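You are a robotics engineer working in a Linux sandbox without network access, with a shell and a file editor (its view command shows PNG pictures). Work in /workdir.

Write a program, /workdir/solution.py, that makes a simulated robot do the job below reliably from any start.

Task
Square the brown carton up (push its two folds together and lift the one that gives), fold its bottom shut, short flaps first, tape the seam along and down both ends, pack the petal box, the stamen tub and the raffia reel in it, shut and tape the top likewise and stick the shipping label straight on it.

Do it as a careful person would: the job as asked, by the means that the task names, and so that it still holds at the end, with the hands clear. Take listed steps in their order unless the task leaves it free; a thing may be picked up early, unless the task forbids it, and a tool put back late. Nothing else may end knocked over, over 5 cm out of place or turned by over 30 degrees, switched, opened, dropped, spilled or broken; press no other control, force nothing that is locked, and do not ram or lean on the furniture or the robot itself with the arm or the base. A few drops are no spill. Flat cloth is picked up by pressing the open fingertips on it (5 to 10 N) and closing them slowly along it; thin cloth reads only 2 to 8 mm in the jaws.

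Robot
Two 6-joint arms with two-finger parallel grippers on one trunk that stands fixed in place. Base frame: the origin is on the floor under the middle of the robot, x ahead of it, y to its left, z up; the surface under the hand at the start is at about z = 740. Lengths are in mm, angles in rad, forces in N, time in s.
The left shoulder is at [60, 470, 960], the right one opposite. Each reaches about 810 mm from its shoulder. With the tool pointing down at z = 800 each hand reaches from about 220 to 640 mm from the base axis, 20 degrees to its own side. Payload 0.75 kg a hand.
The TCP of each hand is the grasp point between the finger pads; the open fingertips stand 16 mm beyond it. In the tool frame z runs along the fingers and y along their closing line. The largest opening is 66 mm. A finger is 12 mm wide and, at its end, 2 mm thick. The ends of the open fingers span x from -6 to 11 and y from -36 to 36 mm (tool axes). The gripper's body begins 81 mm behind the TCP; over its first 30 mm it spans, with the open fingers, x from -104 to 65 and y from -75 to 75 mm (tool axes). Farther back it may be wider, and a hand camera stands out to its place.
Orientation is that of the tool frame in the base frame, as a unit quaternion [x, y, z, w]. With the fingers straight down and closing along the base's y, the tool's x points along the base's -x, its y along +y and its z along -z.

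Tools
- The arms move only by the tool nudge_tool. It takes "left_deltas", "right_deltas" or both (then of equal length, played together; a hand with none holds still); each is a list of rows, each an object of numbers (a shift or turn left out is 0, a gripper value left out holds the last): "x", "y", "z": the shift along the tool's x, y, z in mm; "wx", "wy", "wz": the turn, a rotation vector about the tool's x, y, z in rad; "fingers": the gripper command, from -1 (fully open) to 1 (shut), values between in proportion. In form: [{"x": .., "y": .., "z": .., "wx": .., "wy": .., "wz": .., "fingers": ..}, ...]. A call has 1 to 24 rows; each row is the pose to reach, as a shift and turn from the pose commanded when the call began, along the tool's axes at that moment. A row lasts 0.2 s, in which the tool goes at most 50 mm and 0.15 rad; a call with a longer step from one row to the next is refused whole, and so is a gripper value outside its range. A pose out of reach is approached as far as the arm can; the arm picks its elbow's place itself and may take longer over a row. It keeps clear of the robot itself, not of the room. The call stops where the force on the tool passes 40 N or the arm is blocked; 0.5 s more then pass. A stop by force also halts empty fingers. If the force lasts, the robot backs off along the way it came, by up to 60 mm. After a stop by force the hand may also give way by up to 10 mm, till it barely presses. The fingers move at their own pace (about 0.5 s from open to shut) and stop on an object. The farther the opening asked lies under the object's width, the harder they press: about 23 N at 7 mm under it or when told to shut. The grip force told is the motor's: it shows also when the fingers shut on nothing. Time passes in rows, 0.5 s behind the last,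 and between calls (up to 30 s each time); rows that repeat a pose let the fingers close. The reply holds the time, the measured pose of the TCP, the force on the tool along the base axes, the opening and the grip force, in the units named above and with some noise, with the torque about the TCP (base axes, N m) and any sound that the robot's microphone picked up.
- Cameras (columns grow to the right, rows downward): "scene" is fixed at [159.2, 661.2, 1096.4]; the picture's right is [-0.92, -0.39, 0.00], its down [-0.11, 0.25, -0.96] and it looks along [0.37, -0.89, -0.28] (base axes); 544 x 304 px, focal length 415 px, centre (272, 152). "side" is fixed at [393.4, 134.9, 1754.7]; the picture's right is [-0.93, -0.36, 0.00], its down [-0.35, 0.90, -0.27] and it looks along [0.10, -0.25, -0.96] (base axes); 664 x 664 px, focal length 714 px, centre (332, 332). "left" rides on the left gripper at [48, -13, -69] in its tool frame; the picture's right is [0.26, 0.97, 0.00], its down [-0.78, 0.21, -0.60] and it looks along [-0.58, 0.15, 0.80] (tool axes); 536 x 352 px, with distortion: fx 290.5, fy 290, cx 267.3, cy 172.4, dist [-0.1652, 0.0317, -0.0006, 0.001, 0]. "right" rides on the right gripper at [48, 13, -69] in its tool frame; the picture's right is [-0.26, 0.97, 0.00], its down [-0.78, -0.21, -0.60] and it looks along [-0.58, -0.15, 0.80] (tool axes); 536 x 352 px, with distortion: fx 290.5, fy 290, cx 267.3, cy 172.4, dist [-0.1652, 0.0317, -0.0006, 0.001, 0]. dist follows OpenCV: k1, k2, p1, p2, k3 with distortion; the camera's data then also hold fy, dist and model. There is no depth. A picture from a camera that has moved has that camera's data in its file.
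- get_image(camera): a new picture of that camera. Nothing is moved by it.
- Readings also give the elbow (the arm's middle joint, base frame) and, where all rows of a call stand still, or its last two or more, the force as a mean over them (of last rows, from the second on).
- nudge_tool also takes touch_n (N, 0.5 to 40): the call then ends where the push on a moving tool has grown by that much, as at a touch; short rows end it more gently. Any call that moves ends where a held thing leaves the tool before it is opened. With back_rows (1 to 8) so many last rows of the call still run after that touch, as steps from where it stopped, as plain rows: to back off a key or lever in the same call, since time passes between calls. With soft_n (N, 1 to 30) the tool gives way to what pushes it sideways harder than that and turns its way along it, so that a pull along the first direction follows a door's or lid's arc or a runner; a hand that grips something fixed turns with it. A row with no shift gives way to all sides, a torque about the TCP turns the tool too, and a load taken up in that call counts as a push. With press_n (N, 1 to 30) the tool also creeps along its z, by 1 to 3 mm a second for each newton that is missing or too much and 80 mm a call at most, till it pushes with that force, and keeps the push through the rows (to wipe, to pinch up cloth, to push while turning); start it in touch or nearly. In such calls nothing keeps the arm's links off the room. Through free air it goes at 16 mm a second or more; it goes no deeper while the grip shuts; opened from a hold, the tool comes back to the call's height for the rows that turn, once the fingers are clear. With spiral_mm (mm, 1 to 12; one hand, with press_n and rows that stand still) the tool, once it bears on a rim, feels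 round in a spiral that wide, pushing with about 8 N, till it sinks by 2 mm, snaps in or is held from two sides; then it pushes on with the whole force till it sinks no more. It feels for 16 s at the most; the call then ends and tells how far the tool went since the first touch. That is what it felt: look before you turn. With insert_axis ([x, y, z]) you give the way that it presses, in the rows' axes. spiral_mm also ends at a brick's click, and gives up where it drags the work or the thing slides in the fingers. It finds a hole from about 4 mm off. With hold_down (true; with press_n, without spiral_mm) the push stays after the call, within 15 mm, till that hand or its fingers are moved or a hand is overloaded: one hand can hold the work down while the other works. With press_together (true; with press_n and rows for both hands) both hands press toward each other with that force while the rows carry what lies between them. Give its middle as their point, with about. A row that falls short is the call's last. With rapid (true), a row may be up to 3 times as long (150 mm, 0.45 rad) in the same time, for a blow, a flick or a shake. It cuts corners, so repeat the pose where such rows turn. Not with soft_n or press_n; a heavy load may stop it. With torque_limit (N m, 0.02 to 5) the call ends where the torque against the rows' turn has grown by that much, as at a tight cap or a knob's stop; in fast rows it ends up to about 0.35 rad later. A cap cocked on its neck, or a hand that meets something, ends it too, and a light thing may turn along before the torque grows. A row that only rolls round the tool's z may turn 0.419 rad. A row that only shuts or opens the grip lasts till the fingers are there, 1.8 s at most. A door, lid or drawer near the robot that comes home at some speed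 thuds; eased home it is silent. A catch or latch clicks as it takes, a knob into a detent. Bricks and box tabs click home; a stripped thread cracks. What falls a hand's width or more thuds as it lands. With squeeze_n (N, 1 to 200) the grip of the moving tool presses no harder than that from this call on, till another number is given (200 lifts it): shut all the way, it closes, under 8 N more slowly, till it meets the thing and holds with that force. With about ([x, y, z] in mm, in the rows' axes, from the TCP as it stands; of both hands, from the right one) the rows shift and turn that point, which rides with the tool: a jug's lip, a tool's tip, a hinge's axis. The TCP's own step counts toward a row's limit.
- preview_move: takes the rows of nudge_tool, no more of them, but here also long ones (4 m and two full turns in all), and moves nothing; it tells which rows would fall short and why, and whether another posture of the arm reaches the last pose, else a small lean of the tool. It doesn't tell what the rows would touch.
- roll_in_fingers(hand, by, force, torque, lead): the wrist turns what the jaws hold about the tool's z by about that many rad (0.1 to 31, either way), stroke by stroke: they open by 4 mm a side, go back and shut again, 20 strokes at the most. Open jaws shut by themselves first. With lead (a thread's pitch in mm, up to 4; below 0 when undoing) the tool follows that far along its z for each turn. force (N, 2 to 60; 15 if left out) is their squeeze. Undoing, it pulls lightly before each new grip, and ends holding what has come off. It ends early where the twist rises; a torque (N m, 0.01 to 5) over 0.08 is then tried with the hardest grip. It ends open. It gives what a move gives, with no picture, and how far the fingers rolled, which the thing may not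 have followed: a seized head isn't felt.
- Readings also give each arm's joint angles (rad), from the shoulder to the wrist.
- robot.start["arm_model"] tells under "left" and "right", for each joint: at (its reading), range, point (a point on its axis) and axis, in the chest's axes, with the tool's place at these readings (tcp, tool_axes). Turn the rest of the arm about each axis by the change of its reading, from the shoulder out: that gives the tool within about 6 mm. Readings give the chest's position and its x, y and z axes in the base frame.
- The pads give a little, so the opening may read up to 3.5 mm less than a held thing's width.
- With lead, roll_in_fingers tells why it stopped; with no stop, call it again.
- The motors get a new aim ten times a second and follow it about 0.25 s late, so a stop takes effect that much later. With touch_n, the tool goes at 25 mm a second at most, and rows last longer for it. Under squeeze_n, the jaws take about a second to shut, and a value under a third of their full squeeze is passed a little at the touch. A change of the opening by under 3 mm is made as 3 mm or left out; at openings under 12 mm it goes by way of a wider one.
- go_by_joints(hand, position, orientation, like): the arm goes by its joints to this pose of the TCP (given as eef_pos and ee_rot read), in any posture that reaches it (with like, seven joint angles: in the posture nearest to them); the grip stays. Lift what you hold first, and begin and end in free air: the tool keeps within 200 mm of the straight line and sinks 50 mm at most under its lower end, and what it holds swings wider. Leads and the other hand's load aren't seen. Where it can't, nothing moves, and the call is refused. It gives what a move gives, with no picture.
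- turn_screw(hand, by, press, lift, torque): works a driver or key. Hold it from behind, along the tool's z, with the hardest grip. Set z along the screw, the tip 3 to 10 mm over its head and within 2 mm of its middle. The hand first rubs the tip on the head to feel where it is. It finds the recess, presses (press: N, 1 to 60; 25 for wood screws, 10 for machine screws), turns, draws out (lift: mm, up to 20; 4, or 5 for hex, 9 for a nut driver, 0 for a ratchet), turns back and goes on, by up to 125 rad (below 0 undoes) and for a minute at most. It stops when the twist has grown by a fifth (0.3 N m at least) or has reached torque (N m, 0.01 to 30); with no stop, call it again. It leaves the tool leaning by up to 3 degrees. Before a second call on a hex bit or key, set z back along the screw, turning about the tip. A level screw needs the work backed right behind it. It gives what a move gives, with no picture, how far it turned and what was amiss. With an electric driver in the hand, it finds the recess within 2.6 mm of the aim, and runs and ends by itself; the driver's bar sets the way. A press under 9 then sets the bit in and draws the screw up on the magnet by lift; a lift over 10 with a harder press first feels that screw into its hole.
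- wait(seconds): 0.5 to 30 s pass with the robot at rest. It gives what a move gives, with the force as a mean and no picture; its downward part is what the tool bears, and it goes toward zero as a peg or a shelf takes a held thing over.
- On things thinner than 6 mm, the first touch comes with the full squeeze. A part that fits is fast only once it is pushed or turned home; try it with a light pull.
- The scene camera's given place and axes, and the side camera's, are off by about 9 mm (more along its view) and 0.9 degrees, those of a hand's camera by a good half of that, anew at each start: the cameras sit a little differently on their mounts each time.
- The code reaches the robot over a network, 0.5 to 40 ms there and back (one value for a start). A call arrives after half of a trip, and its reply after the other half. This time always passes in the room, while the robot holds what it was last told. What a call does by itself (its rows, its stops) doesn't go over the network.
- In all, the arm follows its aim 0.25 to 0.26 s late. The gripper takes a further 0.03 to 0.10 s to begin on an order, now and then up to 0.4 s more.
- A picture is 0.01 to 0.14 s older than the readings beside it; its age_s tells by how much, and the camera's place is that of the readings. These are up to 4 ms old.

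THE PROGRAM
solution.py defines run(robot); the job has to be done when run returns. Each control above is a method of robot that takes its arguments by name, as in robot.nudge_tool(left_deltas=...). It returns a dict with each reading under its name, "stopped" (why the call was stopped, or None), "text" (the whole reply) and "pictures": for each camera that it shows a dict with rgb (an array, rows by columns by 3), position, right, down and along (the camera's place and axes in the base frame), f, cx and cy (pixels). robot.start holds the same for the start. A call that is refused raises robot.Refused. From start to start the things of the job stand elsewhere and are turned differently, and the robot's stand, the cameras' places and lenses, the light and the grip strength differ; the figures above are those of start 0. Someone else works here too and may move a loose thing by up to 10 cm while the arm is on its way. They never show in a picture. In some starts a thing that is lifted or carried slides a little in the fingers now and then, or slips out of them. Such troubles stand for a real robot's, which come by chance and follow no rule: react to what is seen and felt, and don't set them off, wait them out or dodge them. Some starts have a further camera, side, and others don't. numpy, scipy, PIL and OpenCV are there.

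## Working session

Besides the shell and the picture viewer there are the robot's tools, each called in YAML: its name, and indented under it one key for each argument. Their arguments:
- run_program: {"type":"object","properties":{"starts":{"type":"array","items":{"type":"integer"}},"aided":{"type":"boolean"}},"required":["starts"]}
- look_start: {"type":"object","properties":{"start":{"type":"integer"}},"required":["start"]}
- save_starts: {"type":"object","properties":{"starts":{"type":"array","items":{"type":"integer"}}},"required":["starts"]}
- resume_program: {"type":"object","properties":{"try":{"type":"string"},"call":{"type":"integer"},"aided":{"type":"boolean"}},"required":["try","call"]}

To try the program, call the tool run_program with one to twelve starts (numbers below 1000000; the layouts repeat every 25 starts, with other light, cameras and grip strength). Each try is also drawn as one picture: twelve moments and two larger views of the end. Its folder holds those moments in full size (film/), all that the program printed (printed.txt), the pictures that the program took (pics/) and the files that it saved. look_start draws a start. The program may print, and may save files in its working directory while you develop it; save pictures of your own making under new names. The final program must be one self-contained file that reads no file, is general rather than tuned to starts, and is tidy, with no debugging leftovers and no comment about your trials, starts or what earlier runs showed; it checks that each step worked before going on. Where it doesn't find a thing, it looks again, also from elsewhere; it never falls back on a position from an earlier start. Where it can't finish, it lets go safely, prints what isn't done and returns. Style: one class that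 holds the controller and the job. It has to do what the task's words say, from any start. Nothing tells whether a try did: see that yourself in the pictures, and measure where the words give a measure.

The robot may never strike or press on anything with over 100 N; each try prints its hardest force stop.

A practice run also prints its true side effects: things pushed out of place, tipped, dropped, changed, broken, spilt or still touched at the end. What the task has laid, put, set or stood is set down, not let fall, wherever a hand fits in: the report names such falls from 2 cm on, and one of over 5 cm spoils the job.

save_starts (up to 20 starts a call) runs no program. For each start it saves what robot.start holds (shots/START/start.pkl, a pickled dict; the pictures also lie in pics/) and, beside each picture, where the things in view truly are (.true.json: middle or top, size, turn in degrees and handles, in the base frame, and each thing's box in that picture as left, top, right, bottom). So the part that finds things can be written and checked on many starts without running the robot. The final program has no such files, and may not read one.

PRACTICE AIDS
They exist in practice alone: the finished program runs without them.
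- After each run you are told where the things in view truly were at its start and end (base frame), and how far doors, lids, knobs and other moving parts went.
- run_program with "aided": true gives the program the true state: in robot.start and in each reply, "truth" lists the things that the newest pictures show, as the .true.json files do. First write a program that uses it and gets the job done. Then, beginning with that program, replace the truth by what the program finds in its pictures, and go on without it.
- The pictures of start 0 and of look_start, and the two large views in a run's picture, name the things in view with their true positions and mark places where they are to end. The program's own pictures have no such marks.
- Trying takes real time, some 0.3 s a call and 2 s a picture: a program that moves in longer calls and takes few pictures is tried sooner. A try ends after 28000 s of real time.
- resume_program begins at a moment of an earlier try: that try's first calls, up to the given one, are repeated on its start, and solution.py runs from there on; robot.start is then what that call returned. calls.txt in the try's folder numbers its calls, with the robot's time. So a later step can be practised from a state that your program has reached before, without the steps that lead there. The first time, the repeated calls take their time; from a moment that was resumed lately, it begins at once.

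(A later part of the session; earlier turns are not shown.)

run_program:
  starts: [213,214,216,218,220,221,222,224,205,209,215,204]
  aided: true

```text
start 213: the program ran to its end; ended at 1572 s after 1463 calls; force stops 0; side effects: none; picture: runs/126_start213/film.png
truly, at the start (base frame, mm): brown carton middle [485.0, -89.0, 742.0], turned -86.0 degrees; petal box middle [368.0, 180.0, 760.0], turned -25.0 degrees; brown carton inside top [440.0, -92.0, 828.0], turned -86.0 degrees; stamen tub middle [475.0, 215.0, 769.0], turned -90.0 degrees; raffia reel middle [480.0, 82.0, 765.0], turned -98.0 degrees; shipping label middle [585.0, 125.0, 815.0], turned -53.0 degrees; brown carton front bottom flap middle [391.0, -95.0, 742.0], turned to 0.0 degrees (shut 90.0, open 0.0); brown carton left bottom flap middle [392.0, -60.0, 749.0], turned to 0.0 degrees (shut 90.0, open 0.0); brown carton back bottom flap middle [402.0, -265.0, 752.0], turned to 0.0 degrees (shut 90.0, open 0.0); brown carton left wall middle [482.0, -54.0, 749.0], turned to 2.0 degrees (shut 90.0, open 0.0); brown carton back wall middle [496.0, -259.0, 752.0], turned to 178.0 degrees (shut 90.0, open 0.0); brown carton right bottom flap middle [408.0, -300.0, 745.0], turned to -0.0 degrees (shut 90.0, open 0.0); brown carton right wall middle [498.0, -294.0, 745.0], turned to 2.0 degrees (shut 90.0, open 0.0); brown carton front top flap middle [578.0, -83.0, 742.0], turned to 0.0 degrees (shut 90.0, open 0.0); brown carton left top flap middle [572.0, -48.0, 749.0], turned to 0.0 degrees (shut 90.0, open 0.0); brown carton back top flap middle [589.0, -252.0, 752.0], turned to 0.0 degrees (shut 90.0, open 0.0)
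truly, at the end (base frame, mm): brown carton middle [441.0, -59.0, 792.0], turned -19.0 degrees; shipping label middle [407.0, -96.0, 845.0], turned -110.0 degrees; red tape gun middle [499.0, -502.0, 769.0], turned -2.0 degrees
truly, parts that move: brown carton front bottom flap turns from 90 (shut) to 0 (open) degrees: 0 at the start, -2.6 to 90.3 on the way, 90 at the end; brown carton left bottom flap turns from 90 (shut) to 0 (open) degrees: 0 at the start, 0 to 103.9 on the way, 89.7 at the end; brown carton back bottom flap turns from 90 (shut) to 0 (open) degrees: 0 at the start, -8.6 to 90.3 on the way, 90 at the end; brown carton left wall turns from 90 (shut) to 0 (open) degrees: 2 at the start, 2 to 135 on the way, 88.8 at the end; brown carton back wall turns from 90 (shut) to 0 (open) degrees: 178 at the start, 45 to 178 on the way, 91.2 at the end; brown carton right bottom flap turns from 90 (shut) to 0 (open) degrees: -0 at the start, -0 to 105.3 on the way, 89.7 at the end; brown carton right wall turns from 90 (shut) to 0 (open) degrees: 2 at the start, 2 to 135 on the way, 88.8 at the end; brown carton front top flap turns from 90 (shut) to 0 (open) degrees: 0 at the start, -4 to 90.3 on the way, 90.3 at the end
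Trying again because an arm was stopped on its way.

start 214: the program ran to its end; ended at 688 s after 674 calls; force stops 0; side effects: carton back bottom is still touched; picture: runs/126_start214/film.png
truly, at the start (base frame, mm): brown carton middle [447.0, -156.0, 742.0], turned -87.0 degrees; petal box middle [325.0, 169.0, 760.0], turned 121.0 degrees; brown carton inside top [403.0, -158.0, 828.0], turned -87.0 degrees; stamen tub middle [452.0, 214.0, 769.0], turned -97.0 degrees; raffia reel middle [452.0, 108.0, 765.0], turned -62.0 degrees; shipping label middle [578.0, 133.0, 815.0], turned -98.0 degrees; brown carton left bottom flap middle [356.0, -125.0, 749.0], turned to 0.0 degrees (shut 90.0, open 0.0); brown carton front bottom flap middle [353.0, -160.0, 742.0], turned to 0.0 degrees (shut 90.0, open 0.0); brown carton left wall middle [446.0, -121.0, 749.0], turned to 2.0 degrees (shut 90.0, open 0.0); brown carton back bottom flap middle [361.0, -330.0, 752.0], turned to 0.0 degrees (shut 90.0, open 0.0); label feeder middle [604.0, 130.0, 777.0], turned -98.0 degrees; brown carton back wall middle [455.0, -326.0, 752.0], turned to 178.0 degrees (shut 90.0, open 0.0); brown carton right bottom flap middle [366.0, -365.0, 745.0], turned to -0.0 degrees (shut 90.0, open 0.0); brown carton left top flap middle [536.0, -117.0, 749.0], turned to 0.0 degrees (shut 90.0, open 0.0); brown carton front top flap middle [541.0, -152.0, 742.0], turned to 0.0 degrees (shut 90.0, open 0.0); brown carton back top flap middle [548.0, -322.0, 752.0], turned to 0.0 degrees (shut 90.0, open 0.0)
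truly, at the end (base frame, mm): brown carton middle [389.0, -215.0, 876.0], turned -18.0 degrees; petal box middle [334.0, 214.0, 760.0], turned -148.0 degrees; brown carton inside top [417.0, -133.0, 921.0], turned -18.0 degrees; stamen tub middle [452.0, 214.0, 769.0], turned -97.0 degrees; raffia reel middle [452.0, 108.0, 765.0], turned -62.0 degrees; shipping label middle [578.0, 133.0, 815.0], turned -98.0 degrees; brown carton left bottom flap middle [343.0, -109.0, 923.0], turned to 89.7 degrees (shut 90.0, open 0.0); brown carton left wall middle [302.0, -95.0, 876.0], turned to 89.2 degrees (shut 90.0, open 0.0); brown carton front bottom flap middle [403.0, -174.0, 927.0], turned to 89.9 degrees (shut 90.0, open 0.0); brown carton back bottom flap middle [432.0, -92.0, 927.0], turned to 89.8 degrees (shut 90.0, open 0.0); brown carton back wall middle [446.0, -51.0, 876.0], turned to 90.8 degrees (shut 90.0, open 0.0); brown carton left top flap middle [302.0, -95.0, 787.0], turned to 0.0 degrees (shut 90.0, open 0.0); brown carton right bottom flap middle [493.0, -157.0, 923.0], turned to 89.7 degrees (shut 90.0, open 0.0); brown carton front top flap middle [389.0, -216.0, 783.0], turned to -0.2 degrees (shut 90.0, open 0.0); brown carton back top flap middle [446.0, -53.0, 783.0], turned to 2.0 degrees (shut 90.0, open 0.0); brown carton right wall middle [533.0, -171.0, 876.0], turned to 89.2 degrees (shut 90.0, open 0.0)
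truly, parts that move: brown carton left bottom flap turns from 90 (shut) to 0 (open) degrees: 0 at the start, 0 to 103.8 on the way, 89.7 at the end; brown carton front bottom flap turns from 90 (shut) to 0 (open) degrees: 0 at the start, -3.3 to 90.3 on the way, 89.9 at the end; brown carton left wall turns from 90 (shut) to 0 (open) degrees: 2 at the start, 2 to 135 on the way, 89.2 at the end; brown carton back bottom flap turns from 90 (shut) to 0 (open) degrees: 0 at the start, -7.8 to 90.3 on the way, 89.8 at the end; brown carton back wall turns from 90 (shut) to 0 (open) degrees: 178 at the start, 45 to 178 on the way, 90.8 at the end; brown carton right bottom flap turns from 90 (shut) to 0 (open) degrees: -0 at the start, -0 to 108.6 on the way, 89.7 at the end; brown carton left top flap turns from 90 (shut) to 0 (open) degrees: 0 at the start, 0 to 0 on the way, 0 at the end; brown carton front top flap turns from 90 (shut) to 0 (open) degrees: 0 at the start, -0.6 to 2.1 on the way, -0.2 at the end
Trying again because an arm was stopped on its way.
Trying again because the tape gun is not to be found.
Trying again because the tape gun is not to be found.
Trying again because the tape gun is not to be found.

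start 216: the program ran to its end; ended at 1636 s after 1505 calls; force stops 0; side effects: none; picture: runs/126_start216/film.png
truly, at the start (base frame, mm): brown carton middle [403.0, -209.0, 742.0], turned -60.0 degrees; petal box middle [317.0, 122.0, 760.0], turned 140.0 degrees; brown carton inside top [365.0, -231.0, 828.0], turned -60.0 degrees; stamen tub middle [433.0, 101.0, 769.0], turned -90.0 degrees; raffia reel middle [391.0, -3.0, 765.0], turned -89.0 degrees; shipping label middle [515.0, 60.0, 815.0], turned -89.0 degrees; brown carton left bottom flap middle [308.0, -223.0, 749.0], turned to 0.0 degrees (shut 90.0, open 0.0); brown carton front bottom flap middle [322.0, -256.0, 742.0], turned to 0.0 degrees (shut 90.0, open 0.0); brown carton left wall middle [386.0, -178.0, 749.0], turned to 2.0 degrees (shut 90.0, open 0.0); brown carton back bottom flap middle [407.0, -403.0, 752.0], turned to 0.0 degrees (shut 90.0, open 0.0); brown carton back wall middle [489.0, -356.0, 752.0], turned to 178.0 degrees (shut 90.0, open 0.0); brown carton left top flap middle [463.0, -133.0, 749.0], turned to 0.0 degrees (shut 90.0, open 0.0); brown carton front top flap middle [484.0, -162.0, 742.0], turned to 0.0 degrees (shut 90.0, open 0.0); label feeder middle [541.0, 60.0, 777.0], turned -89.0 degrees; brown carton back top flap middle [570.0, -308.0, 752.0], turned to 0.0 degrees (shut 90.0, open 0.0)
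truly, at the end (base frame, mm): brown carton middle [385.0, -210.0, 792.0], turned 158.0 degrees; shipping label middle [414.0, -86.0, 845.0], turned -115.0 degrees
truly, parts that move: brown carton left bottom flap turns from 90 (shut) to 0 (open) degrees: 0 at the start, 0 to 105.5 on the way, 89.7 at the end; brown carton front bottom flap turns from 90 (shut) to 0 (open) degrees: 0 at the start, -3.6 to 90.3 on the way, 90 at the end; brown carton left wall turns from 90 (shut) to 0 (open) degrees: 2 at the start, 2 to 135 on the way, 89.2 at the end; brown carton back bottom flap turns from 90 (shut) to 0 (open) degrees: 0 at the start, -12.6 to 90.3 on the way, 90 at the end; brown carton back wall turns from 90 (shut) to 0 (open) degrees: 178 at the start, 45 to 178 on the way, 90.8 at the end; brown carton left top flap turns from 90 (shut) to 0 (open) degrees: 0 at the start, 0 to 109.7 on the way, 90 at the end; brown carton front top flap turns from 90 (shut) to 0 (open) degrees: 0 at the start, -3.5 to 90.3 on the way, 90.2 at the end; brown carton back top flap turns from 90 (shut) to 0 (open) degrees: 0 at the start, -4.1 to 90.3 on the way, 90.3 at the end
Trying again because a place is out of the right arm's reach.
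Trying again because the carton is not to be found.
Trying again because a short flap does not go down.
Trying again because a short flap does not go down.

start 218: the program ran to its end; ended at 1450 s after 1303 calls; force stops 0; side effects: none; picture: runs/126_start218/film.png
truly, at the start (base frame, mm): brown carton middle [388.0, -218.0, 742.0], turned -90.0 degrees; petal box middle [321.0, 102.0, 760.0], turned -147.0 degrees; brown carton inside top [344.0, -218.0, 828.0], turned -90.0 degrees; stamen tub middle [401.0, 213.0, 769.0], turned -102.0 degrees; raffia reel middle [427.0, 90.0, 765.0], turned -92.0 degrees; shipping label middle [503.0, 118.0, 815.0], turned -88.0 degrees; brown carton left bottom flap middle [298.0, -182.0, 749.0], turned to 0.0 degrees (shut 90.0, open 0.0); brown carton left wall middle [388.0, -183.0, 749.0], turned to 2.0 degrees (shut 90.0, open 0.0); brown carton front bottom flap middle [294.0, -218.0, 742.0], turned to 0.0 degrees (shut 90.0, open 0.0); brown carton left top flap middle [478.0, -184.0, 749.0], turned to 0.0 degrees (shut 90.0, open 0.0); brown carton front top flap middle [482.0, -219.0, 742.0], turned to 0.0 degrees (shut 90.0, open 0.0); brown carton back bottom flap middle [293.0, -387.0, 752.0], turned to 0.0 degrees (shut 90.0, open 0.0); label feeder middle [528.0, 119.0, 777.0], turned -88.0 degrees; brown carton back wall middle [387.0, -388.0, 752.0], turned to 178.0 degrees (shut 90.0, open 0.0); brown carton back top flap middle [481.0, -389.0, 752.0], turned to 0.0 degrees (shut 90.0, open 0.0)
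truly, at the end (base frame, mm): brown carton middle [449.0, -52.0, 792.0], turned -22.0 degrees; shipping label middle [419.0, -87.0, 845.0], turned -113.0 degrees; red tape gun middle [498.0, -572.0, 769.0], turned -15.0 degrees
truly, parts that move: brown carton left bottom flap turns from 90 (shut) to 0 (open) degrees: 0 at the start, 0 to 95.7 on the way, 89.7 at the end; brown carton left wall turns from 90 (shut) to 0 (open) degrees: 2 at the start, 2 to 135 on the way, 89.9 at the end; brown carton front bottom flap turns from 90 (shut) to 0 (open) degrees: 0 at the start, -3.2 to 90.3 on the way, 90 at the end; brown carton left top flap turns from 90 (shut) to 0 (open) degrees: 0 at the start, 0 to 97.5 on the way, 90 at the end; brown carton front top flap turns from 90 (shut) to 0 (open) degrees: 0 at the start, -4.2 to 90.3 on the way, 90.3 at the end; brown carton back bottom flap turns from 90 (shut) to 0 (open) degrees: 0 at the start, -8.9 to 90.3 on the way, 90 at the end; brown carton back wall turns from 90 (shut) to 0 (open) degrees: 178 at the start, 45 to 178 on the way, 90.1 at the end; brown carton back top flap turns from 90 (shut) to 0 (open) degrees: 0 at the start, -3.6 to 90.3 on the way, 90.1 at the end
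Trying again because a short flap does not go down.

start 220: the program ran to its end; ended at 294 s after 302 calls; force stops 0; side effects: none; picture: runs/126_start220/film.png
truly, at the start (base frame, mm): brown carton middle [489.0, -201.0, 742.0], turned -79.0 degrees; petal box middle [418.0, 42.0, 760.0], turned -170.0 degrees; brown carton inside top [445.0, -209.0, 828.0], turned -79.0 degrees; stamen tub middle [502.0, 157.0, 769.0], turned -113.0 degrees; raffia reel middle [532.0, 41.0, 765.0], turned -78.0 degrees; shipping label middle [636.0, 147.0, 815.0], turned -108.0 degrees; brown carton left bottom flap middle [394.0, -183.0, 749.0], turned to 0.0 degrees (shut 90.0, open 0.0); brown carton front bottom flap middle [397.0, -218.0, 742.0], turned to 0.0 degrees (shut 90.0, open 0.0); brown carton left wall middle [482.0, -166.0, 749.0], turned to 2.0 degrees (shut 90.0, open 0.0); brown carton back bottom flap middle [428.0, -385.0, 752.0], turned to 0.0 degrees (shut 90.0, open 0.0); brown carton back wall middle [520.0, -368.0, 752.0], turned to 178.0 degrees (shut 90.0, open 0.0); brown carton left top flap middle [571.0, -149.0, 749.0], turned to 0.0 degrees (shut 90.0, open 0.0); brown carton front top flap middle [581.0, -183.0, 742.0], turned to 0.0 degrees (shut 90.0, open 0.0); brown carton back top flap middle [612.0, -350.0, 752.0], turned to 0.0 degrees (shut 90.0, open 0.0); brown carton right top flap middle [615.0, -385.0, 745.0], turned to -0.0 degrees (shut 90.0, open 0.0); label feeder middle [661.0, 139.0, 777.0], turned -108.0 degrees
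truly, at the end (base frame, mm): brown carton middle [463.0, 7.0, 781.0], turned -78.0 degrees; petal box middle [404.0, 275.0, 760.0], turned 90.0 degrees; brown carton inside top [425.0, -30.0, 863.0], turned -78.0 degrees; stamen tub middle [502.0, 157.0, 769.0], turned -113.0 degrees; raffia reel middle [532.0, 228.0, 765.0], turned -123.0 degrees; shipping label middle [636.0, 147.0, 815.0], turned -108.0 degrees; brown carton left bottom flap middle [366.0, 29.0, 870.0], turned to 0.4 degrees (shut 90.0, open 0.0); brown carton left wall middle [454.0, 48.0, 870.0], turned to 51.5 degrees (shut 90.0, open 0.0); brown carton back bottom flap middle [401.0, -154.0, 875.0], turned to 0.3 degrees (shut 90.0, open 0.0); brown carton left top flap middle [542.0, 66.0, 870.0], turned to -0.7 degrees (shut 90.0, open 0.0); brown carton back wall middle [493.0, -135.0, 876.0], turned to 128.5 degrees (shut 90.0, open 0.0); brown carton front bottom flap middle [371.0, -13.0, 781.0], turned to 0.3 degrees (shut 90.0, open 0.0); brown carton back top flap middle [584.0, -116.0, 875.0], turned to 0.2 degrees (shut 90.0, open 0.0); brown carton right bottom flap middle [413.0, -194.0, 787.0], turned to -0.0 degrees (shut 90.0, open 0.0); brown carton front top flap middle [555.0, 26.0, 783.0], turned to 1.8 degrees (shut 90.0, open 0.0); brown carton right wall middle [501.0, -176.0, 787.0], turned to 51.5 degrees (shut 90.0, open 0.0)
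truly, parts that move: brown carton left bottom flap turns from 90 (shut) to 0 (open) degrees: 0 at the start, 0 to 0.5 on the way, 0.4 at the end; brown carton front bottom flap turns from 90 (shut) to 0 (open) degrees: 0 at the start, -0.2 to 0.3 on the way, 0.3 at the end; brown carton left wall turns from 90 (shut) to 0 (open) degrees: 2 at the start, 2 to 135 on the way, 51.5 at the end; brown carton back bottom flap turns from 90 (shut) to 0 (open) degrees: 0 at the start, 0 to 0.3 on the way, 0.3 at the end; brown carton back wall turns from 90 (shut) to 0 (open) degrees: 178 at the start, 45 to 178 on the way, 128.5 at the end; brown carton left top flap turns from 90 (shut) to 0 (open) degrees: 0 at the start, -0.7 to 0.3 on the way, -0.7 at the end; brown carton front top flap turns from 90 (shut) to 0 (open) degrees: 0 at the start, 0 to 6.5 on the way, 1.8 at the end; brown carton back top flap turns from 90 (shut) to 0 (open) degrees: 0 at the start, 0 to 0.2 on the way, 0.2 at the end
Trying again because the robot refused a move (it found no way there; nothing moved).

start 221: the program ran to its end; ended at 1539 s after 1379 calls; force stops 0; side effects: none; picture: runs/126_start221/film.png
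truly, at the start (base frame, mm): brown carton middle [452.0, -134.0, 742.0], turned -65.0 degrees; petal box middle [323.0, 82.0, 760.0], turned -92.0 degrees; brown carton inside top [411.0, -153.0, 828.0], turned -65.0 degrees; stamen tub middle [422.0, 165.0, 769.0], turned -99.0 degrees; raffia reel middle [426.0, 85.0, 765.0], turned -104.0 degrees; shipping label middle [525.0, 128.0, 815.0], turned -103.0 degrees; brown carton left bottom flap middle [355.0, -140.0, 749.0], turned to 0.0 degrees (shut 90.0, open 0.0); brown carton front bottom flap middle [367.0, -174.0, 742.0], turned to 0.0 degrees (shut 90.0, open 0.0); label feeder middle [551.0, 122.0, 777.0], turned -103.0 degrees; brown carton left wall middle [437.0, -102.0, 749.0], turned to 2.0 degrees (shut 90.0, open 0.0); brown carton back bottom flap middle [438.0, -328.0, 752.0], turned to 0.0 degrees (shut 90.0, open 0.0); brown carton back wall middle [523.0, -289.0, 752.0], turned to 178.0 degrees (shut 90.0, open 0.0); brown carton left top flap middle [519.0, -65.0, 749.0], turned to 0.0 degrees (shut 90.0, open 0.0); brown carton front top flap middle [537.0, -95.0, 742.0], turned to 0.0 degrees (shut 90.0, open 0.0); brown carton back top flap middle [608.0, -249.0, 752.0], turned to 0.0 degrees (shut 90.0, open 0.0)
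truly, at the end (base frame, mm): brown carton middle [442.0, -55.0, 792.0], turned -20.0 degrees; shipping label middle [414.0, -93.0, 845.0], turned -109.0 degrees; red tape gun middle [463.0, -567.0, 769.0], turned 10.0 degrees
truly, parts that move: brown carton left bottom flap turns from 90 (shut) to 0 (open) degrees: 0 at the start, 0 to 99.2 on the way, 89.7 at the end; brown carton front bottom flap turns from 90 (shut) to 0 (open) degrees: 0 at the start, -2.5 to 90.3 on the way, 90 at the end; brown carton left wall turns from 90 (shut) to 0 (open) degrees: 2 at the start, 2 to 135 on the way, 89.1 at the end; brown carton back bottom flap turns from 90 (shut) to 0 (open) degrees: 0 at the start, -7.5 to 90.3 on the way, 90 at the end; brown carton back wall turns from 90 (shut) to 0 (open) degrees: 178 at the start, 45 to 178 on the way, 90.9 at the end; brown carton left top flap turns from 90 (shut) to 0 (open) degrees: 0 at the start, 0 to 99.7 on the way, 90 at the end; brown carton front top flap turns from 90 (shut) to 0 (open) degrees: 0 at the start, -3.8 to 90.3 on the way, 90.3 at the end; brown carton back top flap turns from 90 (shut) to 0 (open) degrees: 0 at the start, -3.6 to 90.3 on the way, 90.1 at the end
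Trying again because a short flap does not go down.

start 222: the program ran to its end; ended at 1437 s after 1291 calls; force stops 0; side effects: none; picture: runs/126_start222/film.png
truly, at the start (base frame, mm): brown carton middle [435.0, -15.0, 742.0], turned -90.0 degrees; petal box middle [327.0, 303.0, 760.0], turned -109.0 degrees; brown carton inside top [390.0, -15.0, 828.0], turned -90.0 degrees; stamen tub middle [425.0, 315.0, 769.0], turned -90.0 degrees; raffia reel middle [425.0, 215.0, 765.0], turned -90.0 degrees; shipping label middle [549.0, 255.0, 815.0], turned -90.0 degrees; brown carton front bottom flap middle [341.0, -15.0, 742.0], turned to 0.0 degrees (shut 90.0, open 0.0); brown carton left bottom flap middle [345.0, 20.0, 749.0], turned to 0.0 degrees (shut 90.0, open 0.0); brown carton back bottom flap middle [341.0, -185.0, 752.0], turned to 0.0 degrees (shut 90.0, open 0.0); brown carton left wall middle [435.0, 20.0, 749.0], turned to 2.0 degrees (shut 90.0, open 0.0); brown carton back wall middle [435.0, -185.0, 752.0], turned to 178.0 degrees (shut 90.0, open 0.0); brown carton front top flap middle [529.0, -15.0, 742.0], turned to 0.0 degrees (shut 90.0, open 0.0); brown carton left top flap middle [525.0, 20.0, 749.0], turned to 0.0 degrees (shut 90.0, open 0.0); brown carton back top flap middle [529.0, -185.0, 752.0], turned to 0.0 degrees (shut 90.0, open 0.0); label feeder middle [575.0, 255.0, 777.0], turned -90.0 degrees; red tape gun middle [460.0, -420.0, 769.0], turned 0.0 degrees
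truly, at the end (base frame, mm): brown carton middle [436.0, -51.0, 792.0], turned -20.0 degrees; shipping label middle [417.0, -90.0, 845.0], turned -111.0 degrees; red tape gun middle [457.0, -420.0, 769.0], turned 1.0 degrees; label feeder middle [575.0, 255.0, 777.0], turned -90.0 degrees
truly, parts that move: brown carton front bottom flap turns from 90 (shut) to 0 (open) degrees: 0 at the start, -2.3 to 90.3 on the way, 90 at the end; brown carton left bottom flap turns from 90 (shut) to 0 (open) degrees: 0 at the start, 0 to 100.2 on the way, 89.7 at the end; brown carton back bottom flap turns from 90 (shut) to 0 (open) degrees: 0 at the start, -7.8 to 90.3 on the way, 90 at the end; brown carton left wall turns from 90 (shut) to 0 (open) degrees: 2 at the start, 2 to 135 on the way, 89 at the end; brown carton back wall turns from 90 (shut) to 0 (open) degrees: 178 at the start, 45 to 178 on the way, 91 at the end; brown carton front top flap turns from 90 (shut) to 0 (open) degrees: 0 at the start, -4.2 to 90.3 on the way, 90.3 at the end; brown carton left top flap turns from 90 (shut) to 0 (open) degrees: 0 at the start, 0 to 96.9 on the way, 90 at the end; brown carton back top flap turns from 90 (shut) to 0 (open) degrees: 0 at the start, -3.6 to 90.3 on the way, 90.1 at the end

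start 224: the program ran to its end; ended at 1517 s after 1399 calls; force stops 0; side effects: none; picture: runs/126_start224/film.png
truly, at the start (base frame, mm): brown carton middle [435.0, -108.0, 742.0], turned -82.0 degrees; petal box middle [359.0, 204.0, 760.0], turned -75.0 degrees; brown carton inside top [391.0, -114.0, 828.0], turned -82.0 degrees; stamen tub middle [497.0, 254.0, 769.0], turned -88.0 degrees; raffia reel middle [448.0, 132.0, 765.0], turned -106.0 degrees; shipping label middle [586.0, 195.0, 815.0], turned -96.0 degrees; brown carton left bottom flap middle [342.0, -85.0, 749.0], turned to 0.0 degrees (shut 90.0, open 0.0); brown carton front bottom flap middle [342.0, -120.0, 742.0], turned to 0.0 degrees (shut 90.0, open 0.0); brown carton left wall middle [431.0, -73.0, 749.0], turned to 2.0 degrees (shut 90.0, open 0.0); brown carton back bottom flap middle [365.0, -288.0, 752.0], turned to 0.0 degrees (shut 90.0, open 0.0); brown carton right bottom flap middle [374.0, -323.0, 745.0], turned to -0.0 degrees (shut 90.0, open 0.0); brown carton back wall middle [458.0, -276.0, 752.0], turned to 178.0 degrees (shut 90.0, open 0.0); brown carton left top flap middle [520.0, -61.0, 749.0], turned to 0.0 degrees (shut 90.0, open 0.0); brown carton front top flap middle [528.0, -95.0, 742.0], turned to 0.0 degrees (shut 90.0, open 0.0)
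truly, at the end (base frame, mm): brown carton middle [384.0, -35.0, 792.0], turned -19.0 degrees; shipping label middle [353.0, -68.0, 845.0], turned -109.0 degrees; red tape gun middle [483.0, -499.0, 769.0], turned 4.0 degrees
truly, parts that move: brown carton left bottom flap turns from 90 (shut) to 0 (open) degrees: 0 at the start, 0 to 97.4 on the way, 89.7 at the end; brown carton front bottom flap turns from 90 (shut) to 0 (open) degrees: 0 at the start, -3.3 to 90.3 on the way, 89.9 at the end; brown carton left wall turns from 90 (shut) to 0 (open) degrees: 2 at the start, 2 to 135 on the way, 89.5 at the end; brown carton back bottom flap turns from 90 (shut) to 0 (open) degrees: 0 at the start, -9.8 to 90.3 on the way, 89.9 at the end; brown carton right bottom flap turns from 90 (shut) to 0 (open) degrees: -0 at the start, -0 to 104.1 on the way, 89.7 at the end; brown carton back wall turns from 90 (shut) to 0 (open) degrees: 178 at the start, 45 to 178 on the way, 90.5 at the end; brown carton left top flap turns from 90 (shut) to 0 (open) degrees: 0 at the start, -0.5 to 97.7 on the way, 89.8 at the end; brown carton front top flap turns from 90 (shut) to 0 (open) degrees: 0 at the start, -4.4 to 90.3 on the way, 90 at the end
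Trying again because a short flap does not go down.
Trying again because an arm was stopped on its way.

start 205: the program ran to its end; ended at 1468 s after 1314 calls; force stops 0; side effects: none; picture: runs/126_start205/film.png
truly, at the start (base frame, mm): brown carton middle [434.0, -282.0, 742.0], turned -63.0 degrees; petal box middle [373.0, 84.0, 760.0], turned -75.0 degrees; brown carton inside top [395.0, -302.0, 828.0], turned -63.0 degrees; stamen tub middle [506.0, 104.0, 769.0], turned -87.0 degrees; raffia reel middle [495.0, 5.0, 765.0], turned -96.0 degrees; shipping label middle [590.0, 54.0, 815.0], turned -89.0 degrees; brown carton left bottom flap middle [338.0, -291.0, 749.0], turned to 0.0 degrees (shut 90.0, open 0.0); brown carton front bottom flap middle [351.0, -324.0, 742.0], turned to 0.0 degrees (shut 90.0, open 0.0); brown carton left wall middle [419.0, -250.0, 749.0], turned to 2.0 degrees (shut 90.0, open 0.0); brown carton left top flap middle [499.0, -210.0, 749.0], turned to 0.0 degrees (shut 90.0, open 0.0); brown carton front top flap middle [518.0, -240.0, 742.0], turned to 0.0 degrees (shut 90.0, open 0.0); brown carton back bottom flap middle [427.0, -476.0, 752.0], turned to 0.0 degrees (shut 90.0, open 0.0); brown carton back wall middle [511.0, -434.0, 752.0], turned to 178.0 degrees (shut 90.0, open 0.0); brown carton back top flap middle [595.0, -391.0, 752.0], turned to 0.0 degrees (shut 90.0, open 0.0); brown carton right top flap middle [607.0, -424.0, 745.0], turned to -0.0 degrees (shut 90.0, open 0.0)
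truly, at the end (base frame, mm): brown carton middle [453.0, -52.0, 792.0], turned -19.0 degrees; shipping label middle [424.0, -88.0, 845.0], turned -112.0 degrees; red tape gun middle [511.0, -624.0, 769.0], turned -13.0 degrees
truly, parts that move: brown carton left bottom flap turns from 90 (shut) to 0 (open) degrees: 0 at the start, 0 to 96.7 on the way, 89.7 at the end; brown carton front bottom flap turns from 90 (shut) to 0 (open) degrees: 0 at the start, -2.7 to 90.3 on the way, 89.9 at the end; brown carton left wall turns from 90 (shut) to 0 (open) degrees: 2 at the start, 2 to 135 on the way, 88.9 at the end; brown carton left top flap turns from 90 (shut) to 0 (open) degrees: 0 at the start, -0.2 to 97.9 on the way, 90 at the end; brown carton front top flap turns from 90 (shut) to 0 (open) degrees: 0 at the start, -4.3 to 90.3 on the way, 90.3 at the end; brown carton back bottom flap turns from 90 (shut) to 0 (open) degrees: 0 at the start, -22.2 to 90.3 on the way, 90 at the end; brown carton back wall turns from 90 (shut) to 0 (open) degrees: 178 at the start, 45 to 178 on the way, 91.1 at the end; brown carton back top flap turns from 90 (shut) to 0 (open) degrees: 0 at the start, -3.5 to 90.3 on the way, 90.1 at the end

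start 209: the program ran to its end; ended at 1550 s after 1367 calls; force stops 0; side effects: none; picture: runs/126_start209/film.png
truly, at the start (base frame, mm): brown carton middle [433.0, -36.0, 742.0], turned -104.0 degrees; petal box middle [319.0, 286.0, 760.0], turned -106.0 degrees; brown carton inside top [390.0, -25.0, 828.0], turned -104.0 degrees; stamen tub middle [453.0, 343.0, 769.0], turned -90.0 degrees; raffia reel middle [442.0, 235.0, 765.0], turned -84.0 degrees; shipping label middle [560.0, 308.0, 815.0], turned -118.0 degrees; brown carton front bottom flap middle [342.0, -14.0, 742.0], turned to 0.0 degrees (shut 90.0, open 0.0); brown carton back bottom flap middle [302.0, -179.0, 752.0], turned to 0.0 degrees (shut 90.0, open 0.0); brown carton left bottom flap middle [354.0, 19.0, 749.0], turned to 0.0 degrees (shut 90.0, open 0.0); brown carton back wall middle [393.0, -201.0, 752.0], turned to 178.0 degrees (shut 90.0, open 0.0); brown carton left wall middle [441.0, -2.0, 749.0], turned to 2.0 degrees (shut 90.0, open 0.0); brown carton front top flap middle [524.0, -58.0, 742.0], turned to 0.0 degrees (shut 90.0, open 0.0); brown carton left top flap middle [529.0, -23.0, 749.0], turned to 0.0 degrees (shut 90.0, open 0.0); brown carton back top flap middle [484.0, -223.0, 752.0], turned to 0.0 degrees (shut 90.0, open 0.0); label feeder middle [583.0, 296.0, 777.0], turned -118.0 degrees
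truly, at the end (base frame, mm): brown carton middle [444.0, -52.0, 792.0], turned -22.0 degrees; shipping label middle [417.0, -87.0, 845.0], turned -114.0 degrees; label feeder middle [583.0, 296.0, 777.0], turned -118.0 degrees; red tape gun middle [551.0, -493.0, 769.0], turned 10.0 degrees
truly, parts that move: brown carton front bottom flap turns from 90 (shut) to 0 (open) degrees: 0 at the start, -2.9 to 90.3 on the way, 90 at the end; brown carton back bottom flap turns from 90 (shut) to 0 (open) degrees: 0 at the start, -16.7 to 90.3 on the way, 90 at the end; brown carton left bottom flap turns from 90 (shut) to 0 (open) degrees: 0 at the start, 0 to 99.1 on the way, 89.7 at the end; brown carton back wall turns from 90 (shut) to 0 (open) degrees: 178 at the start, 45 to 178 on the way, 91.4 at the end; brown carton left wall turns from 90 (shut) to 0 (open) degrees: 2 at the start, 2 to 135 on the way, 88.6 at the end; brown carton front top flap turns from 90 (shut) to 0 (open) degrees: 0 at the start, -4.2 to 90.3 on the way, 90.3 at the end; brown carton left top flap turns from 90 (shut) to 0 (open) degrees: 0 at the start, -1.1 to 99.5 on the way, 90 at the end; brown carton back top flap turns from 90 (shut) to 0 (open) degrees: 0 at the start, -4.3 to 90.3 on the way, 90.1 at the end
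Trying again because a short flap does not go down.

start 215: the program ran to its end; ended at 843 s after 759 calls; force stops 0; side effects: none; picture: runs/126_start215/film.png
truly, at the start (base frame, mm): brown carton middle [500.0, -205.0, 742.0], turned -105.0 degrees; petal box middle [368.0, 118.0, 760.0], turned 111.0 degrees; brown carton inside top [457.0, -193.0, 828.0], turned -105.0 degrees; stamen tub middle [462.0, 167.0, 769.0], turned -88.0 degrees; raffia reel middle [485.0, 92.0, 765.0], turned -95.0 degrees; shipping label middle [630.0, 144.0, 815.0], turned -109.0 degrees; brown carton front bottom flap middle [410.0, -180.0, 742.0], turned to 0.0 degrees (shut 90.0, open 0.0); brown carton back bottom flap middle [365.0, -344.0, 752.0], turned to 0.0 degrees (shut 90.0, open 0.0); brown carton left bottom flap middle [423.0, -147.0, 749.0], turned to 0.0 degrees (shut 90.0, open 0.0); brown carton right bottom flap middle [359.0, -379.0, 745.0], turned to -0.0 degrees (shut 90.0, open 0.0); brown carton back wall middle [455.0, -369.0, 752.0], turned to 178.0 degrees (shut 90.0, open 0.0); brown carton left wall middle [509.0, -171.0, 749.0], turned to 2.0 degrees (shut 90.0, open 0.0); brown carton front top flap middle [591.0, -229.0, 742.0], turned to 0.0 degrees (shut 90.0, open 0.0); brown carton left top flap middle [596.0, -195.0, 749.0], turned to 0.0 degrees (shut 90.0, open 0.0); brown carton back top flap middle [546.0, -393.0, 752.0], turned to 0.0 degrees (shut 90.0, open 0.0)
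truly, at the end (base frame, mm): brown carton middle [381.0, -288.0, 876.0], turned 3.0 degrees; petal box middle [368.0, 118.0, 760.0], turned 111.0 degrees; brown carton inside top [376.0, -202.0, 921.0], turned 3.0 degrees; stamen tub middle [462.0, 167.0, 769.0], turned -88.0 degrees; raffia reel middle [522.0, 210.0, 765.0], turned -35.0 degrees; shipping label middle [630.0, 144.0, 815.0], turned -109.0 degrees; brown carton front bottom flap middle [379.0, -245.0, 927.0], turned to 90.0 degrees (shut 90.0, open 0.0); brown carton right bottom flap middle [455.0, -197.0, 923.0], turned to 89.7 degrees (shut 90.0, open 0.0); brown carton left bottom flap middle [298.0, -206.0, 923.0], turned to 89.7 degrees (shut 90.0, open 0.0); brown carton back bottom flap middle [374.0, -158.0, 927.0], turned to 89.9 degrees (shut 90.0, open 0.0); brown carton right wall middle [498.0, -195.0, 876.0], turned to 89.8 degrees (shut 90.0, open 0.0); brown carton front top flap middle [381.0, -288.0, 783.0], turned to 0.3 degrees (shut 90.0, open 0.0); red tape gun middle [489.0, -595.0, 769.0], turned 21.0 degrees; brown carton left wall middle [255.0, -209.0, 876.0], turned to 89.8 degrees (shut 90.0, open 0.0); brown carton back wall middle [372.0, -115.0, 876.0], turned to 90.2 degrees (shut 90.0, open 0.0); brown carton right top flap middle [498.0, -195.0, 787.0], turned to -0.0 degrees (shut 90.0, open 0.0)
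truly, parts that move: brown carton front bottom flap turns from 90 (shut) to 0 (open) degrees: 0 at the start, -2.3 to 90.3 on the way, 90 at the end; brown carton back bottom flap turns from 90 (shut) to 0 (open) degrees: 0 at the start, -9 to 90.3 on the way, 89.9 at the end; brown carton left bottom flap turns from 90 (shut) to 0 (open) degrees: 0 at the start, 0 to 103.5 on the way, 89.7 at the end; brown carton right bottom flap turns from 90 (shut) to 0 (open) degrees: -0 at the start, -0 to 104.2 on the way, 89.7 at the end; brown carton back wall turns from 90 (shut) to 0 (open) degrees: 178 at the start, 45 to 178 on the way, 90.2 at the end; brown carton left wall turns from 90 (shut) to 0 (open) degrees: 2 at the start, 2 to 135 on the way, 89.8 at the end; brown carton front top flap turns from 90 (shut) to 0 (open) degrees: 0 at the start, -1 to 1.8 on the way, 0.3 at the end; brown carton left top flap turns from 90 (shut) to 0 (open) degrees: 0 at the start, 0 to 0 on the way, 0 at the end
Trying again because an arm was stopped on its way.

start 204: the program ran to its end; ended at 1068 s after 1038 calls; force stops 0; side effects: none; picture: runs/126_start204/film.png
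truly, at the start (base frame, mm): brown carton middle [481.0, -191.0, 742.0], turned -87.0 degrees; petal box middle [329.0, 209.0, 760.0], turned -116.0 degrees; brown carton inside top [436.0, -193.0, 828.0], turned -87.0 degrees; stamen tub middle [429.0, 209.0, 769.0], turned -80.0 degrees; raffia reel middle [428.0, 103.0, 765.0], turned -81.0 degrees; shipping label middle [535.0, 132.0, 815.0], turned -56.0 degrees; brown carton left bottom flap middle [389.0, -160.0, 749.0], turned to 0.0 degrees (shut 90.0, open 0.0); brown carton front bottom flap middle [387.0, -195.0, 742.0], turned to 0.0 degrees (shut 90.0, open 0.0); brown carton left wall middle [479.0, -156.0, 749.0], turned to 2.0 degrees (shut 90.0, open 0.0); brown carton back bottom flap middle [395.0, -365.0, 752.0], turned to 0.0 degrees (shut 90.0, open 0.0); label feeder middle [557.0, 146.0, 777.0], turned -56.0 degrees; brown carton back wall middle [489.0, -361.0, 752.0], turned to 178.0 degrees (shut 90.0, open 0.0); brown carton left top flap middle [569.0, -151.0, 749.0], turned to 0.0 degrees (shut 90.0, open 0.0); brown carton front top flap middle [575.0, -186.0, 742.0], turned to 0.0 degrees (shut 90.0, open 0.0); brown carton back top flap middle [583.0, -356.0, 752.0], turned to 0.0 degrees (shut 90.0, open 0.0); red tape gun middle [470.0, -572.0, 769.0], turned -23.0 degrees
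truly, at the end (base frame, mm): brown carton middle [410.0, -284.0, 792.0], turned -177.0 degrees; petal box middle [329.0, 209.0, 760.0], turned -116.0 degrees; brown carton inside top [405.0, -197.0, 748.0], turned -177.0 degrees; stamen tub middle [429.0, 209.0, 769.0], turned -80.0 degrees; raffia reel middle [429.0, 105.0, 765.0], turned -84.0 degrees; shipping label middle [535.0, 132.0, 815.0], turned -56.0 degrees; brown carton back top flap middle [396.0, -111.0, 886.0], turned to 0.0 degrees (shut 90.0, open 0.0); brown carton back wall middle [396.0, -110.0, 792.0], turned to 91.1 degrees (shut 90.0, open 0.0); brown carton right top flap middle [281.0, -204.0, 882.0], turned to -0.0 degrees (shut 90.0, open 0.0); brown carton left top flap middle [525.0, -190.0, 882.0], turned to 0.1 degrees (shut 90.0, open 0.0); label feeder middle [557.0, 146.0, 777.0], turned -56.0 degrees; brown carton back bottom flap middle [399.0, -154.0, 742.0], turned to 90.1 degrees (shut 90.0, open 0.0); brown carton right wall middle [281.0, -204.0, 792.0], turned to 88.9 degrees (shut 90.0, open 0.0); brown carton front top flap middle [410.0, -283.0, 886.0], turned to 0.5 degrees (shut 90.0, open 0.0); brown carton left wall middle [525.0, -190.0, 792.0], turned to 88.9 degrees (shut 90.0, open 0.0); brown carton right bottom flap middle [325.0, -201.0, 746.0], turned to 89.9 degrees (shut 90.0, open 0.0)
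truly, parts that move: brown carton left bottom flap turns from 90 (shut) to 0 (open) degrees: 0 at the start, 0 to 101.6 on the way, 89.9 at the end; brown carton front bottom flap turns from 90 (shut) to 0 (open) degrees: 0 at the start, -3.3 to 90.3 on the way, 90.1 at the end; brown carton left wall turns from 90 (shut) to 0 (open) degrees: 2 at the start, 2 to 135 on the way, 88.9 at the end; brown carton back bottom flap turns from 90 (shut) to 0 (open) degrees: 0 at the start, -7 to 90.3 on the way, 90.1 at the end; brown carton back wall turns from 90 (shut) to 0 (open) degrees: 178 at the start, 45 to 178 on the way, 91.1 at the end; brown carton left top flap turns from 90 (shut) to 0 (open) degrees: 0 at the start, 0 to 0.1 on the way, 0.1 at the end; brown carton front top flap turns from 90 (shut) to 0 (open) degrees: 0 at the start, -0.8 to 2.5 on the way, 0.5 at the end; brown carton back top flap turns from 90 (shut) to 0 (open) degrees: 0 at the start, -1.4 to 2.4 on the way, 0 at the end
```

```bash
cd /workdir; cp -r dev/job tmp/job_126; for s in 213 214 216 218 220 221 222 224 205 209 215 204; do echo "--- $s"; grep -E "MISHAP|TRACE|^   [a-z_<]+: |^ wall|^ taped|^ label" runs/126_start$s/out.txt | cut -c1-200 | tr '\n' ';' | sed 's/; taped/ t/g; s/; wall/ W/g; s/;MISHAP/\nMISHAP/g; s/;TRACE/\nTRACE/g'; echo; done
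```

```text
--- 213
 taped 0 2 -34 t 3 2 -34 t 6 2 -34 t 6 9 -34 t 6 -5 -34 t 9 2 -34 t 9 9 -34 t 9 -5 -34 t 12 2 -34 W 0 137 t 0 2 109 W 2 73 t 0 2 109 W 3 41
MISHAP an arm was stopped on its way ['pack_next', 'stow', 'move', 'move', 'check_stop'] t 0 2 109 W 3 57 t 0 2 109 W 3 41; label grip (-30, -90); label [-2.8 -0.7 -1.5];
--- 214
 taped 0 2 109 W 3 41 t 0 2 109 W 3 41
MISHAP an arm was stopped on its way ['return_gun', 'move', 'move', 'check_stop']
MISHAP the tape gun is not to be found ['take_gun', 'find']
MISHAP the tape gun is not to be found ['take_gun', 'find']
MISHAP the tape gun is not to be found ['take_gun', 'find']
TRACE RuntimeError('the tape does not stick') ;   main: whole(Dev(robot),quiet=False) ;   whole: try: step() ;   tape: self.tape_half() ;   tape_half: raise RuntimeError('the tape does not stick');
--- 216
MISHAP a place is out of the right arm's reach ['stiffen', 'carry_box', 'back_off', 'move', 'move', 'rows', 'stations']
MISHAP the carton is not to be found ['stiffen', 'note_pinch', 'find_box']
MISHAP a short flap does not go down ['stiffen', 'crease', 'press_short_flap']
MISHAP a short flap does not go down ['fold_shut', 'crease', 'press_short_flap'] t 0 2 98 W 3 49 t 0 2 98 W 3 41 t 0 2 -12 t 3 2 98 W 3 41 t 0 2 98 W 3 41; label grip (-15, 90); label [ 0.5  4.6 -3.4];
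--- 218
MISHAP a short flap does not go down ['stiffen', 'crease', 'press_short_flap'] t 0 2 109 W 3 41 t 0 2 109 W 3 41 t 0 2 109 W 3 41 t 0 2 98 W 3 41; label grip (-30, 90); label [ 0.9  3.8 -1.3];
--- 220
MISHAP the robot refused a move (it found no way there; nothing moved) ['square', 'find_tube', 'look_from', 'travel', 'travel', 'call', 'call']
TRACE RuntimeError('the carton is not to be found') ;   main: whole(Dev(robot),quiet=False) ;   whole: try: step() ;   persist: look() ;   find_tube: raise RuntimeError('the carton is not to be found');
--- 221
MISHAP a short flap does not go down ['stiffen', 'crease', 'press_short_flap'] t 0 2 109 W 3 49 t 0 2 109 W 3 49 t 0 2 109 W 3 57 t 0 2 43 t 3 2 98 W 3 57; label grip (0, 90); label [1.4 0.1 0.7];
--- 222
 taped 0 2 98 W 3 73 t 0 2 98 W 3 73 t 0 2 98 W 3 73 t 0 2 98 W 3 73; label grip (0, 90); label [ 9.4  2.2 -0.4];
--- 224
MISHAP a short flap does not go down ['stiffen', 'crease', 'press_short_flap'] t 0 2 43 t 3 2 109 W 3 41 t 0 2 65 t 3 2 98 W 3 41 t 0 2 87 t 3 2 87 t 6 2 98 W 3 41
MISHAP an arm was stopped on its way ['take_gun', 'move', 'move', 'check_stop'] t 0 2 98 W 2 97; label grip (-15, 90); label [-0.2  6.1 -0.6];
--- 205
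 taped 0 2 109 W 3 41 t 0 2 98 W 3 41 t 0 2 109 W 3 41 t 0 2 98 W 3 41; label grip (-15, -90); label [ 2.6  6.6 -1.8];
--- 209
MISHAP a short flap does not go down ['fold_shut', 'crease', 'press_short_flap'] t 0 2 109 W 3 41 t 0 2 109 W 2 89 W 3 49 t 0 2 109 W 3 49 t 0 2 98 W 3 49; label grip (-15, 90); label [ 5.   7.4 -1.4];
--- 215
 taped 0 2 98 W 3 57 t 0 2 98 W 3 49
MISHAP an arm was stopped on its way ['return_gun', 'move', 'move', 'check_stop'] W 2 105
TRACE RuntimeError('the carton does not stay where it is slid') ;   main: whole(Dev(robot),quiet=False) ;   whole: try: step() ;   turn_over: self.place_box(self.flip_place, 4) ;   place_box: raise RuntimeError('the carton does not stay where it is slid');
--- 204
 taped 0 2 98 W 3 41 t 0 2 98 W 3 41
TRACE RuntimeError('the goods could not be packed') ;   main: whole(Dev(robot),quiet=False) ;   whole: try: step() ;   pack: raise RuntimeError('the goods could not be packed');
```

```bash
cd /workdir && for s in 218 221 224 209; do echo "--- $s"; grep -B7 -A1 "MISHAP a short" runs/126_start$s/out.txt | cut -c1-200; done
```

```text
--- 218
[208] l p=422,104,1121 e=1,0,0 F=5,-4,4 r p=475,-206,983 e=0,1,1 F=-5,-2,-3 w=2.6 w 74 B 0 -2 0 -0 T ? 0 0 -0 (343,-92,877 -116 89)
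[215] l p=499,-80,999 e=1,1,-1 F=-8,12,1 r p=480,-208,983 e=2,0,0 F=-6,-4,-2 w=2.6 w 85 B 0 -3 8 -0 T ? 0 0 -0 (326,-117,882 -116 91)
[217] l p=494,-94,997 e=3,4,1 F=-7,12,1 r p=477,-209,981 e=0,-1,-2 F=9,1,3 w=2.3 w 98 B 0 -2 16 -0 T ? 0 0 -0 (308,-155,879 -115 91)
[219] l p=495,-104,994 e=11,8,7 F=-7,16,3 r p=473,-212,981 e=2,-7,-2 F=8,-2,3 w=2.6 w 97 B 0 -0 20 -0 T ? 2 0 -0 (309,-155,876 -116 90)
[221] l p=498,-109,988 e=20,15,13 F=-6,19,6 r p=474,-213,980 e=3,-8,-3 F=8,-4,4 w=3.0 w 97 B 0 -1 25 -0 T ? 2 0 -0 (310,-155,876 -116 90)
[223] l p=496,-115,986 e=19,12,29 F=3,10,15 r p=474,-215,980 e=3,-10,-2 F=9,-5,1 w=3.0 w 97 B 0 -2 31 -0 T ? 2 0 -0 (310,-156,876 -116 90)
[225] l p=494,-119,983 e=18,9,42 F=4,7,21 r p=475,-215,980 e=4,-10,-2 F=9,-6,1 w=3.3 w 97 B 0 -2 35 -0 T ? 2 0 -0 (310,-156,876 -116 90)
MISHAP a short flap does not go down ['stiffen', 'crease', 'press_short_flap']
[226] l p=494,-119,983 e=18,9,42 F=4,7,21 r p=475,-215,980 e=4,-10,-2 F=9,-6,1 w=3.3 w 97 B 0 -2 35 -0 T ? 2 0 -0 (310,-156,876 -116 90)
--- 221
[288] l p=422,105,1124 e=0,1,3 F=-3,2,0 r p=457,-186,995 e=0,0,1 F=2,1,-1 w=2.7 w 74 B 0 -2 0 -0 T ? 0 0 -0 (324,-78,885 -114 87)
[296] l p=483,-59,1000 e=1,1,0 F=-6,12,0 r p=465,-193,993 e=3,-5,-2 F=-5,-6,-3 w=2.7 w 85 B 0 -4 6 -0 T ? 0 0 -0 (309,-108,888 -115 89)
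[298] l p=480,-74,997 e=5,2,0 F=-6,13,0 r p=464,-194,990 e=3,-7,-5 F=8,3,2 w=2.7 w 102 B 0 -4 12 -0 T ? 0 0 -0 (290,-157,887 -115 90)
[300] l p=479,-84,992 e=10,8,3 F=-6,17,3 r p=459,-196,984 e=5,-12,-10 F=9,-1,-1 w=2.7 w 102 B 0 -2 18 -0 T ? 0 0 -0 (289,-159,880 -116 89)
[302] l p=480,-93,986 e=17,12,10 F=-3,17,5 r p=460,-199,982 e=6,-15,-11 F=9,-4,-1 w=3.1 w 102 B 0 -3 23 -0 T ? 0 0 -0 (289,-158,880 -117 90)
[304] l p=482,-95,978 e=21,14,20 F=4,11,14 r p=461,-201,982 e=8,-18,-12 F=9,-6,-2 w=3.5 w 101 B 0 -3 26 -0 T ? 0 0 -0 (290,-158,880 -117 90)
[306] l p=484,-96,978 e=23,14,37 F=3,13,19 r p=461,-202,981 e=8,-18,-13 F=9,-6,-4 w=3.5 w 101 B 0 -3 26 -0 T ? 2 0 -0 (290,-159,880 -117 90)
MISHAP a short flap does not go down ['stiffen', 'crease', 'press_short_flap']
[307] l p=484,-96,978 e=23,14,37 F=3,13,19 r p=461,-202,981 e=8,-18,-13 F=9,-6,-4 w=3.5 w 101 B 0 -3 26 -0 T ? 2 0 -0 (290,-159,880 -117 90)
--- 224
[238] l p=421,104,1124 e=0,1,3 F=-10,8,-7 r p=473,-205,982 e=0,0,0 F=-2,-1,-2 w=2.3 w 74 B 0 -2 0 0 T ? 0 0 -0 (350,-90,881 -116 89)
  seen card [ 414.6 -139.6   64.7   73.7   -0.1    3.2    0.7   -1.9] 233 45
[259] l p=508,-72,1006 e=4,1,6 F=-6,9,1 r p=491,-193,989 e=2,-3,4 F=-5,-3,-1 w=2.7 w 83 B 0 -3 7 0 T ? -0 0 -0 (339,-111,881 -116 91)
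[261] l p=501,-85,1003 e=4,3,8 F=-7,10,1 r p=487,-191,989 e=1,-2,3 F=8,2,4 w=2.3 w 95 B 0 -2 15 0 T ? 0 0 -0 (321,-143,878 -115 91)
[263] l p=498,-95,997 e=8,8,10 F=-6,14,4 r p=483,-193,989 e=2,-6,3 F=8,1,5 w=2.7 w 96 B 0 0 20 0 T ? 1 0 -0 (321,-147,876 -116 90)
[265] l p=500,-102,990 e=16,12,17 F=-6,17,6 r p=484,-194,989 e=3,-7,4 F=7,-1,4 w=2.7 w 95 B 0 -0 27 0 T ? 1 0 -0 (322,-147,876 -116 90)
[267] l p=498,-107,986 e=15,9,31 F=3,8,14 r p=485,-195,988 e=3,-9,3 F=8,-2,2 w=3.0 w 95 B 0 -1 33 0 T ? 2 0 -0 (322,-147,876 -116 90)
MISHAP a short flap does not go down ['stiffen', 'crease', 'press_short_flap']
[268] l p=498,-107,986 e=15,9,31 F=3,8,14 r p=485,-195,988 e=3,-9,3 F=8,-2,2 w=3.0 w 95 B 0 -1 33 0 T ? 2 0 -0 (322,-147,876 -116 90)
--- 209
[284] l p=427,115,1124 e=0,1,3 F=-2,1,0 r p=391,-218,989 e=0,0,0 F=-2,-4,-2 w=2.5 w 86 B -2 1 50 -0 T ? -1 -1 1 (448,-63,876 160 90)
[290] l p=277,-140,1003 e=3,2,1 F=-3,10,-1 r p=389,-227,988 e=1,-1,-1 F=5,4,-1 w=2.5 w 86 B -2 -4 50 5 T ? -0 -1 1 (448,-65,878 160 90)
[292] l p=289,-148,998 e=-2,1,0 F=-6,11,-1 r p=392,-226,988 e=3,-2,0 F=-2,-7,-2 w=2.5 w 86 B -2 -3 50 14 T ? -0 -1 1 (452,-67,876 160 90)
[294] l p=301,-154,990 e=-5,-1,1 F=-9,16,1 r p=397,-225,988 e=6,-6,0 F=0,-11,-3 w=2.9 w 86 B -2 0 50 26 T ? -0 -1 1 (454,-69,876 160 90)
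[296] l p=313,-159,983 e=-5,0,6 F=-11,16,5 r p=398,-225,988 e=7,-7,0 F=0,-11,-3 w=2.9 w 86 B -2 -1 50 38 T ? -0 -1 1 (455,-68,876 160 90)
[298] l p=318,-161,979 e=-3,-1,20 F=-4,2,16 r p=397,-225,988 e=7,-7,0 F=1,-12,-4 w=2.9 w 86 B -2 -1 50 46 T ? -0 -1 1 (455,-68,876 160 90)
[300] l p=321,-162,975 e=-1,-2,33 F=-2,3,19 r p=398,-225,988 e=7,-7,0 F=0,-11,-4 w=3.2 w 86 B -2 -2 50 53 T ? -1 -1 1 (455,-67,876 160 90)
MISHAP a short flap does not go down ['fold_shut', 'crease', 'press_short_flap']
[301] l p=321,-162,975 e=-1,-2,33 F=-2,3,19 r p=398,-225,988 e=7,-7,0 F=0,-11,-4 w=3.2 w 86 B -2 -2 50 54 T ? -1 -1 1 (455,-67,876 160 90)
```

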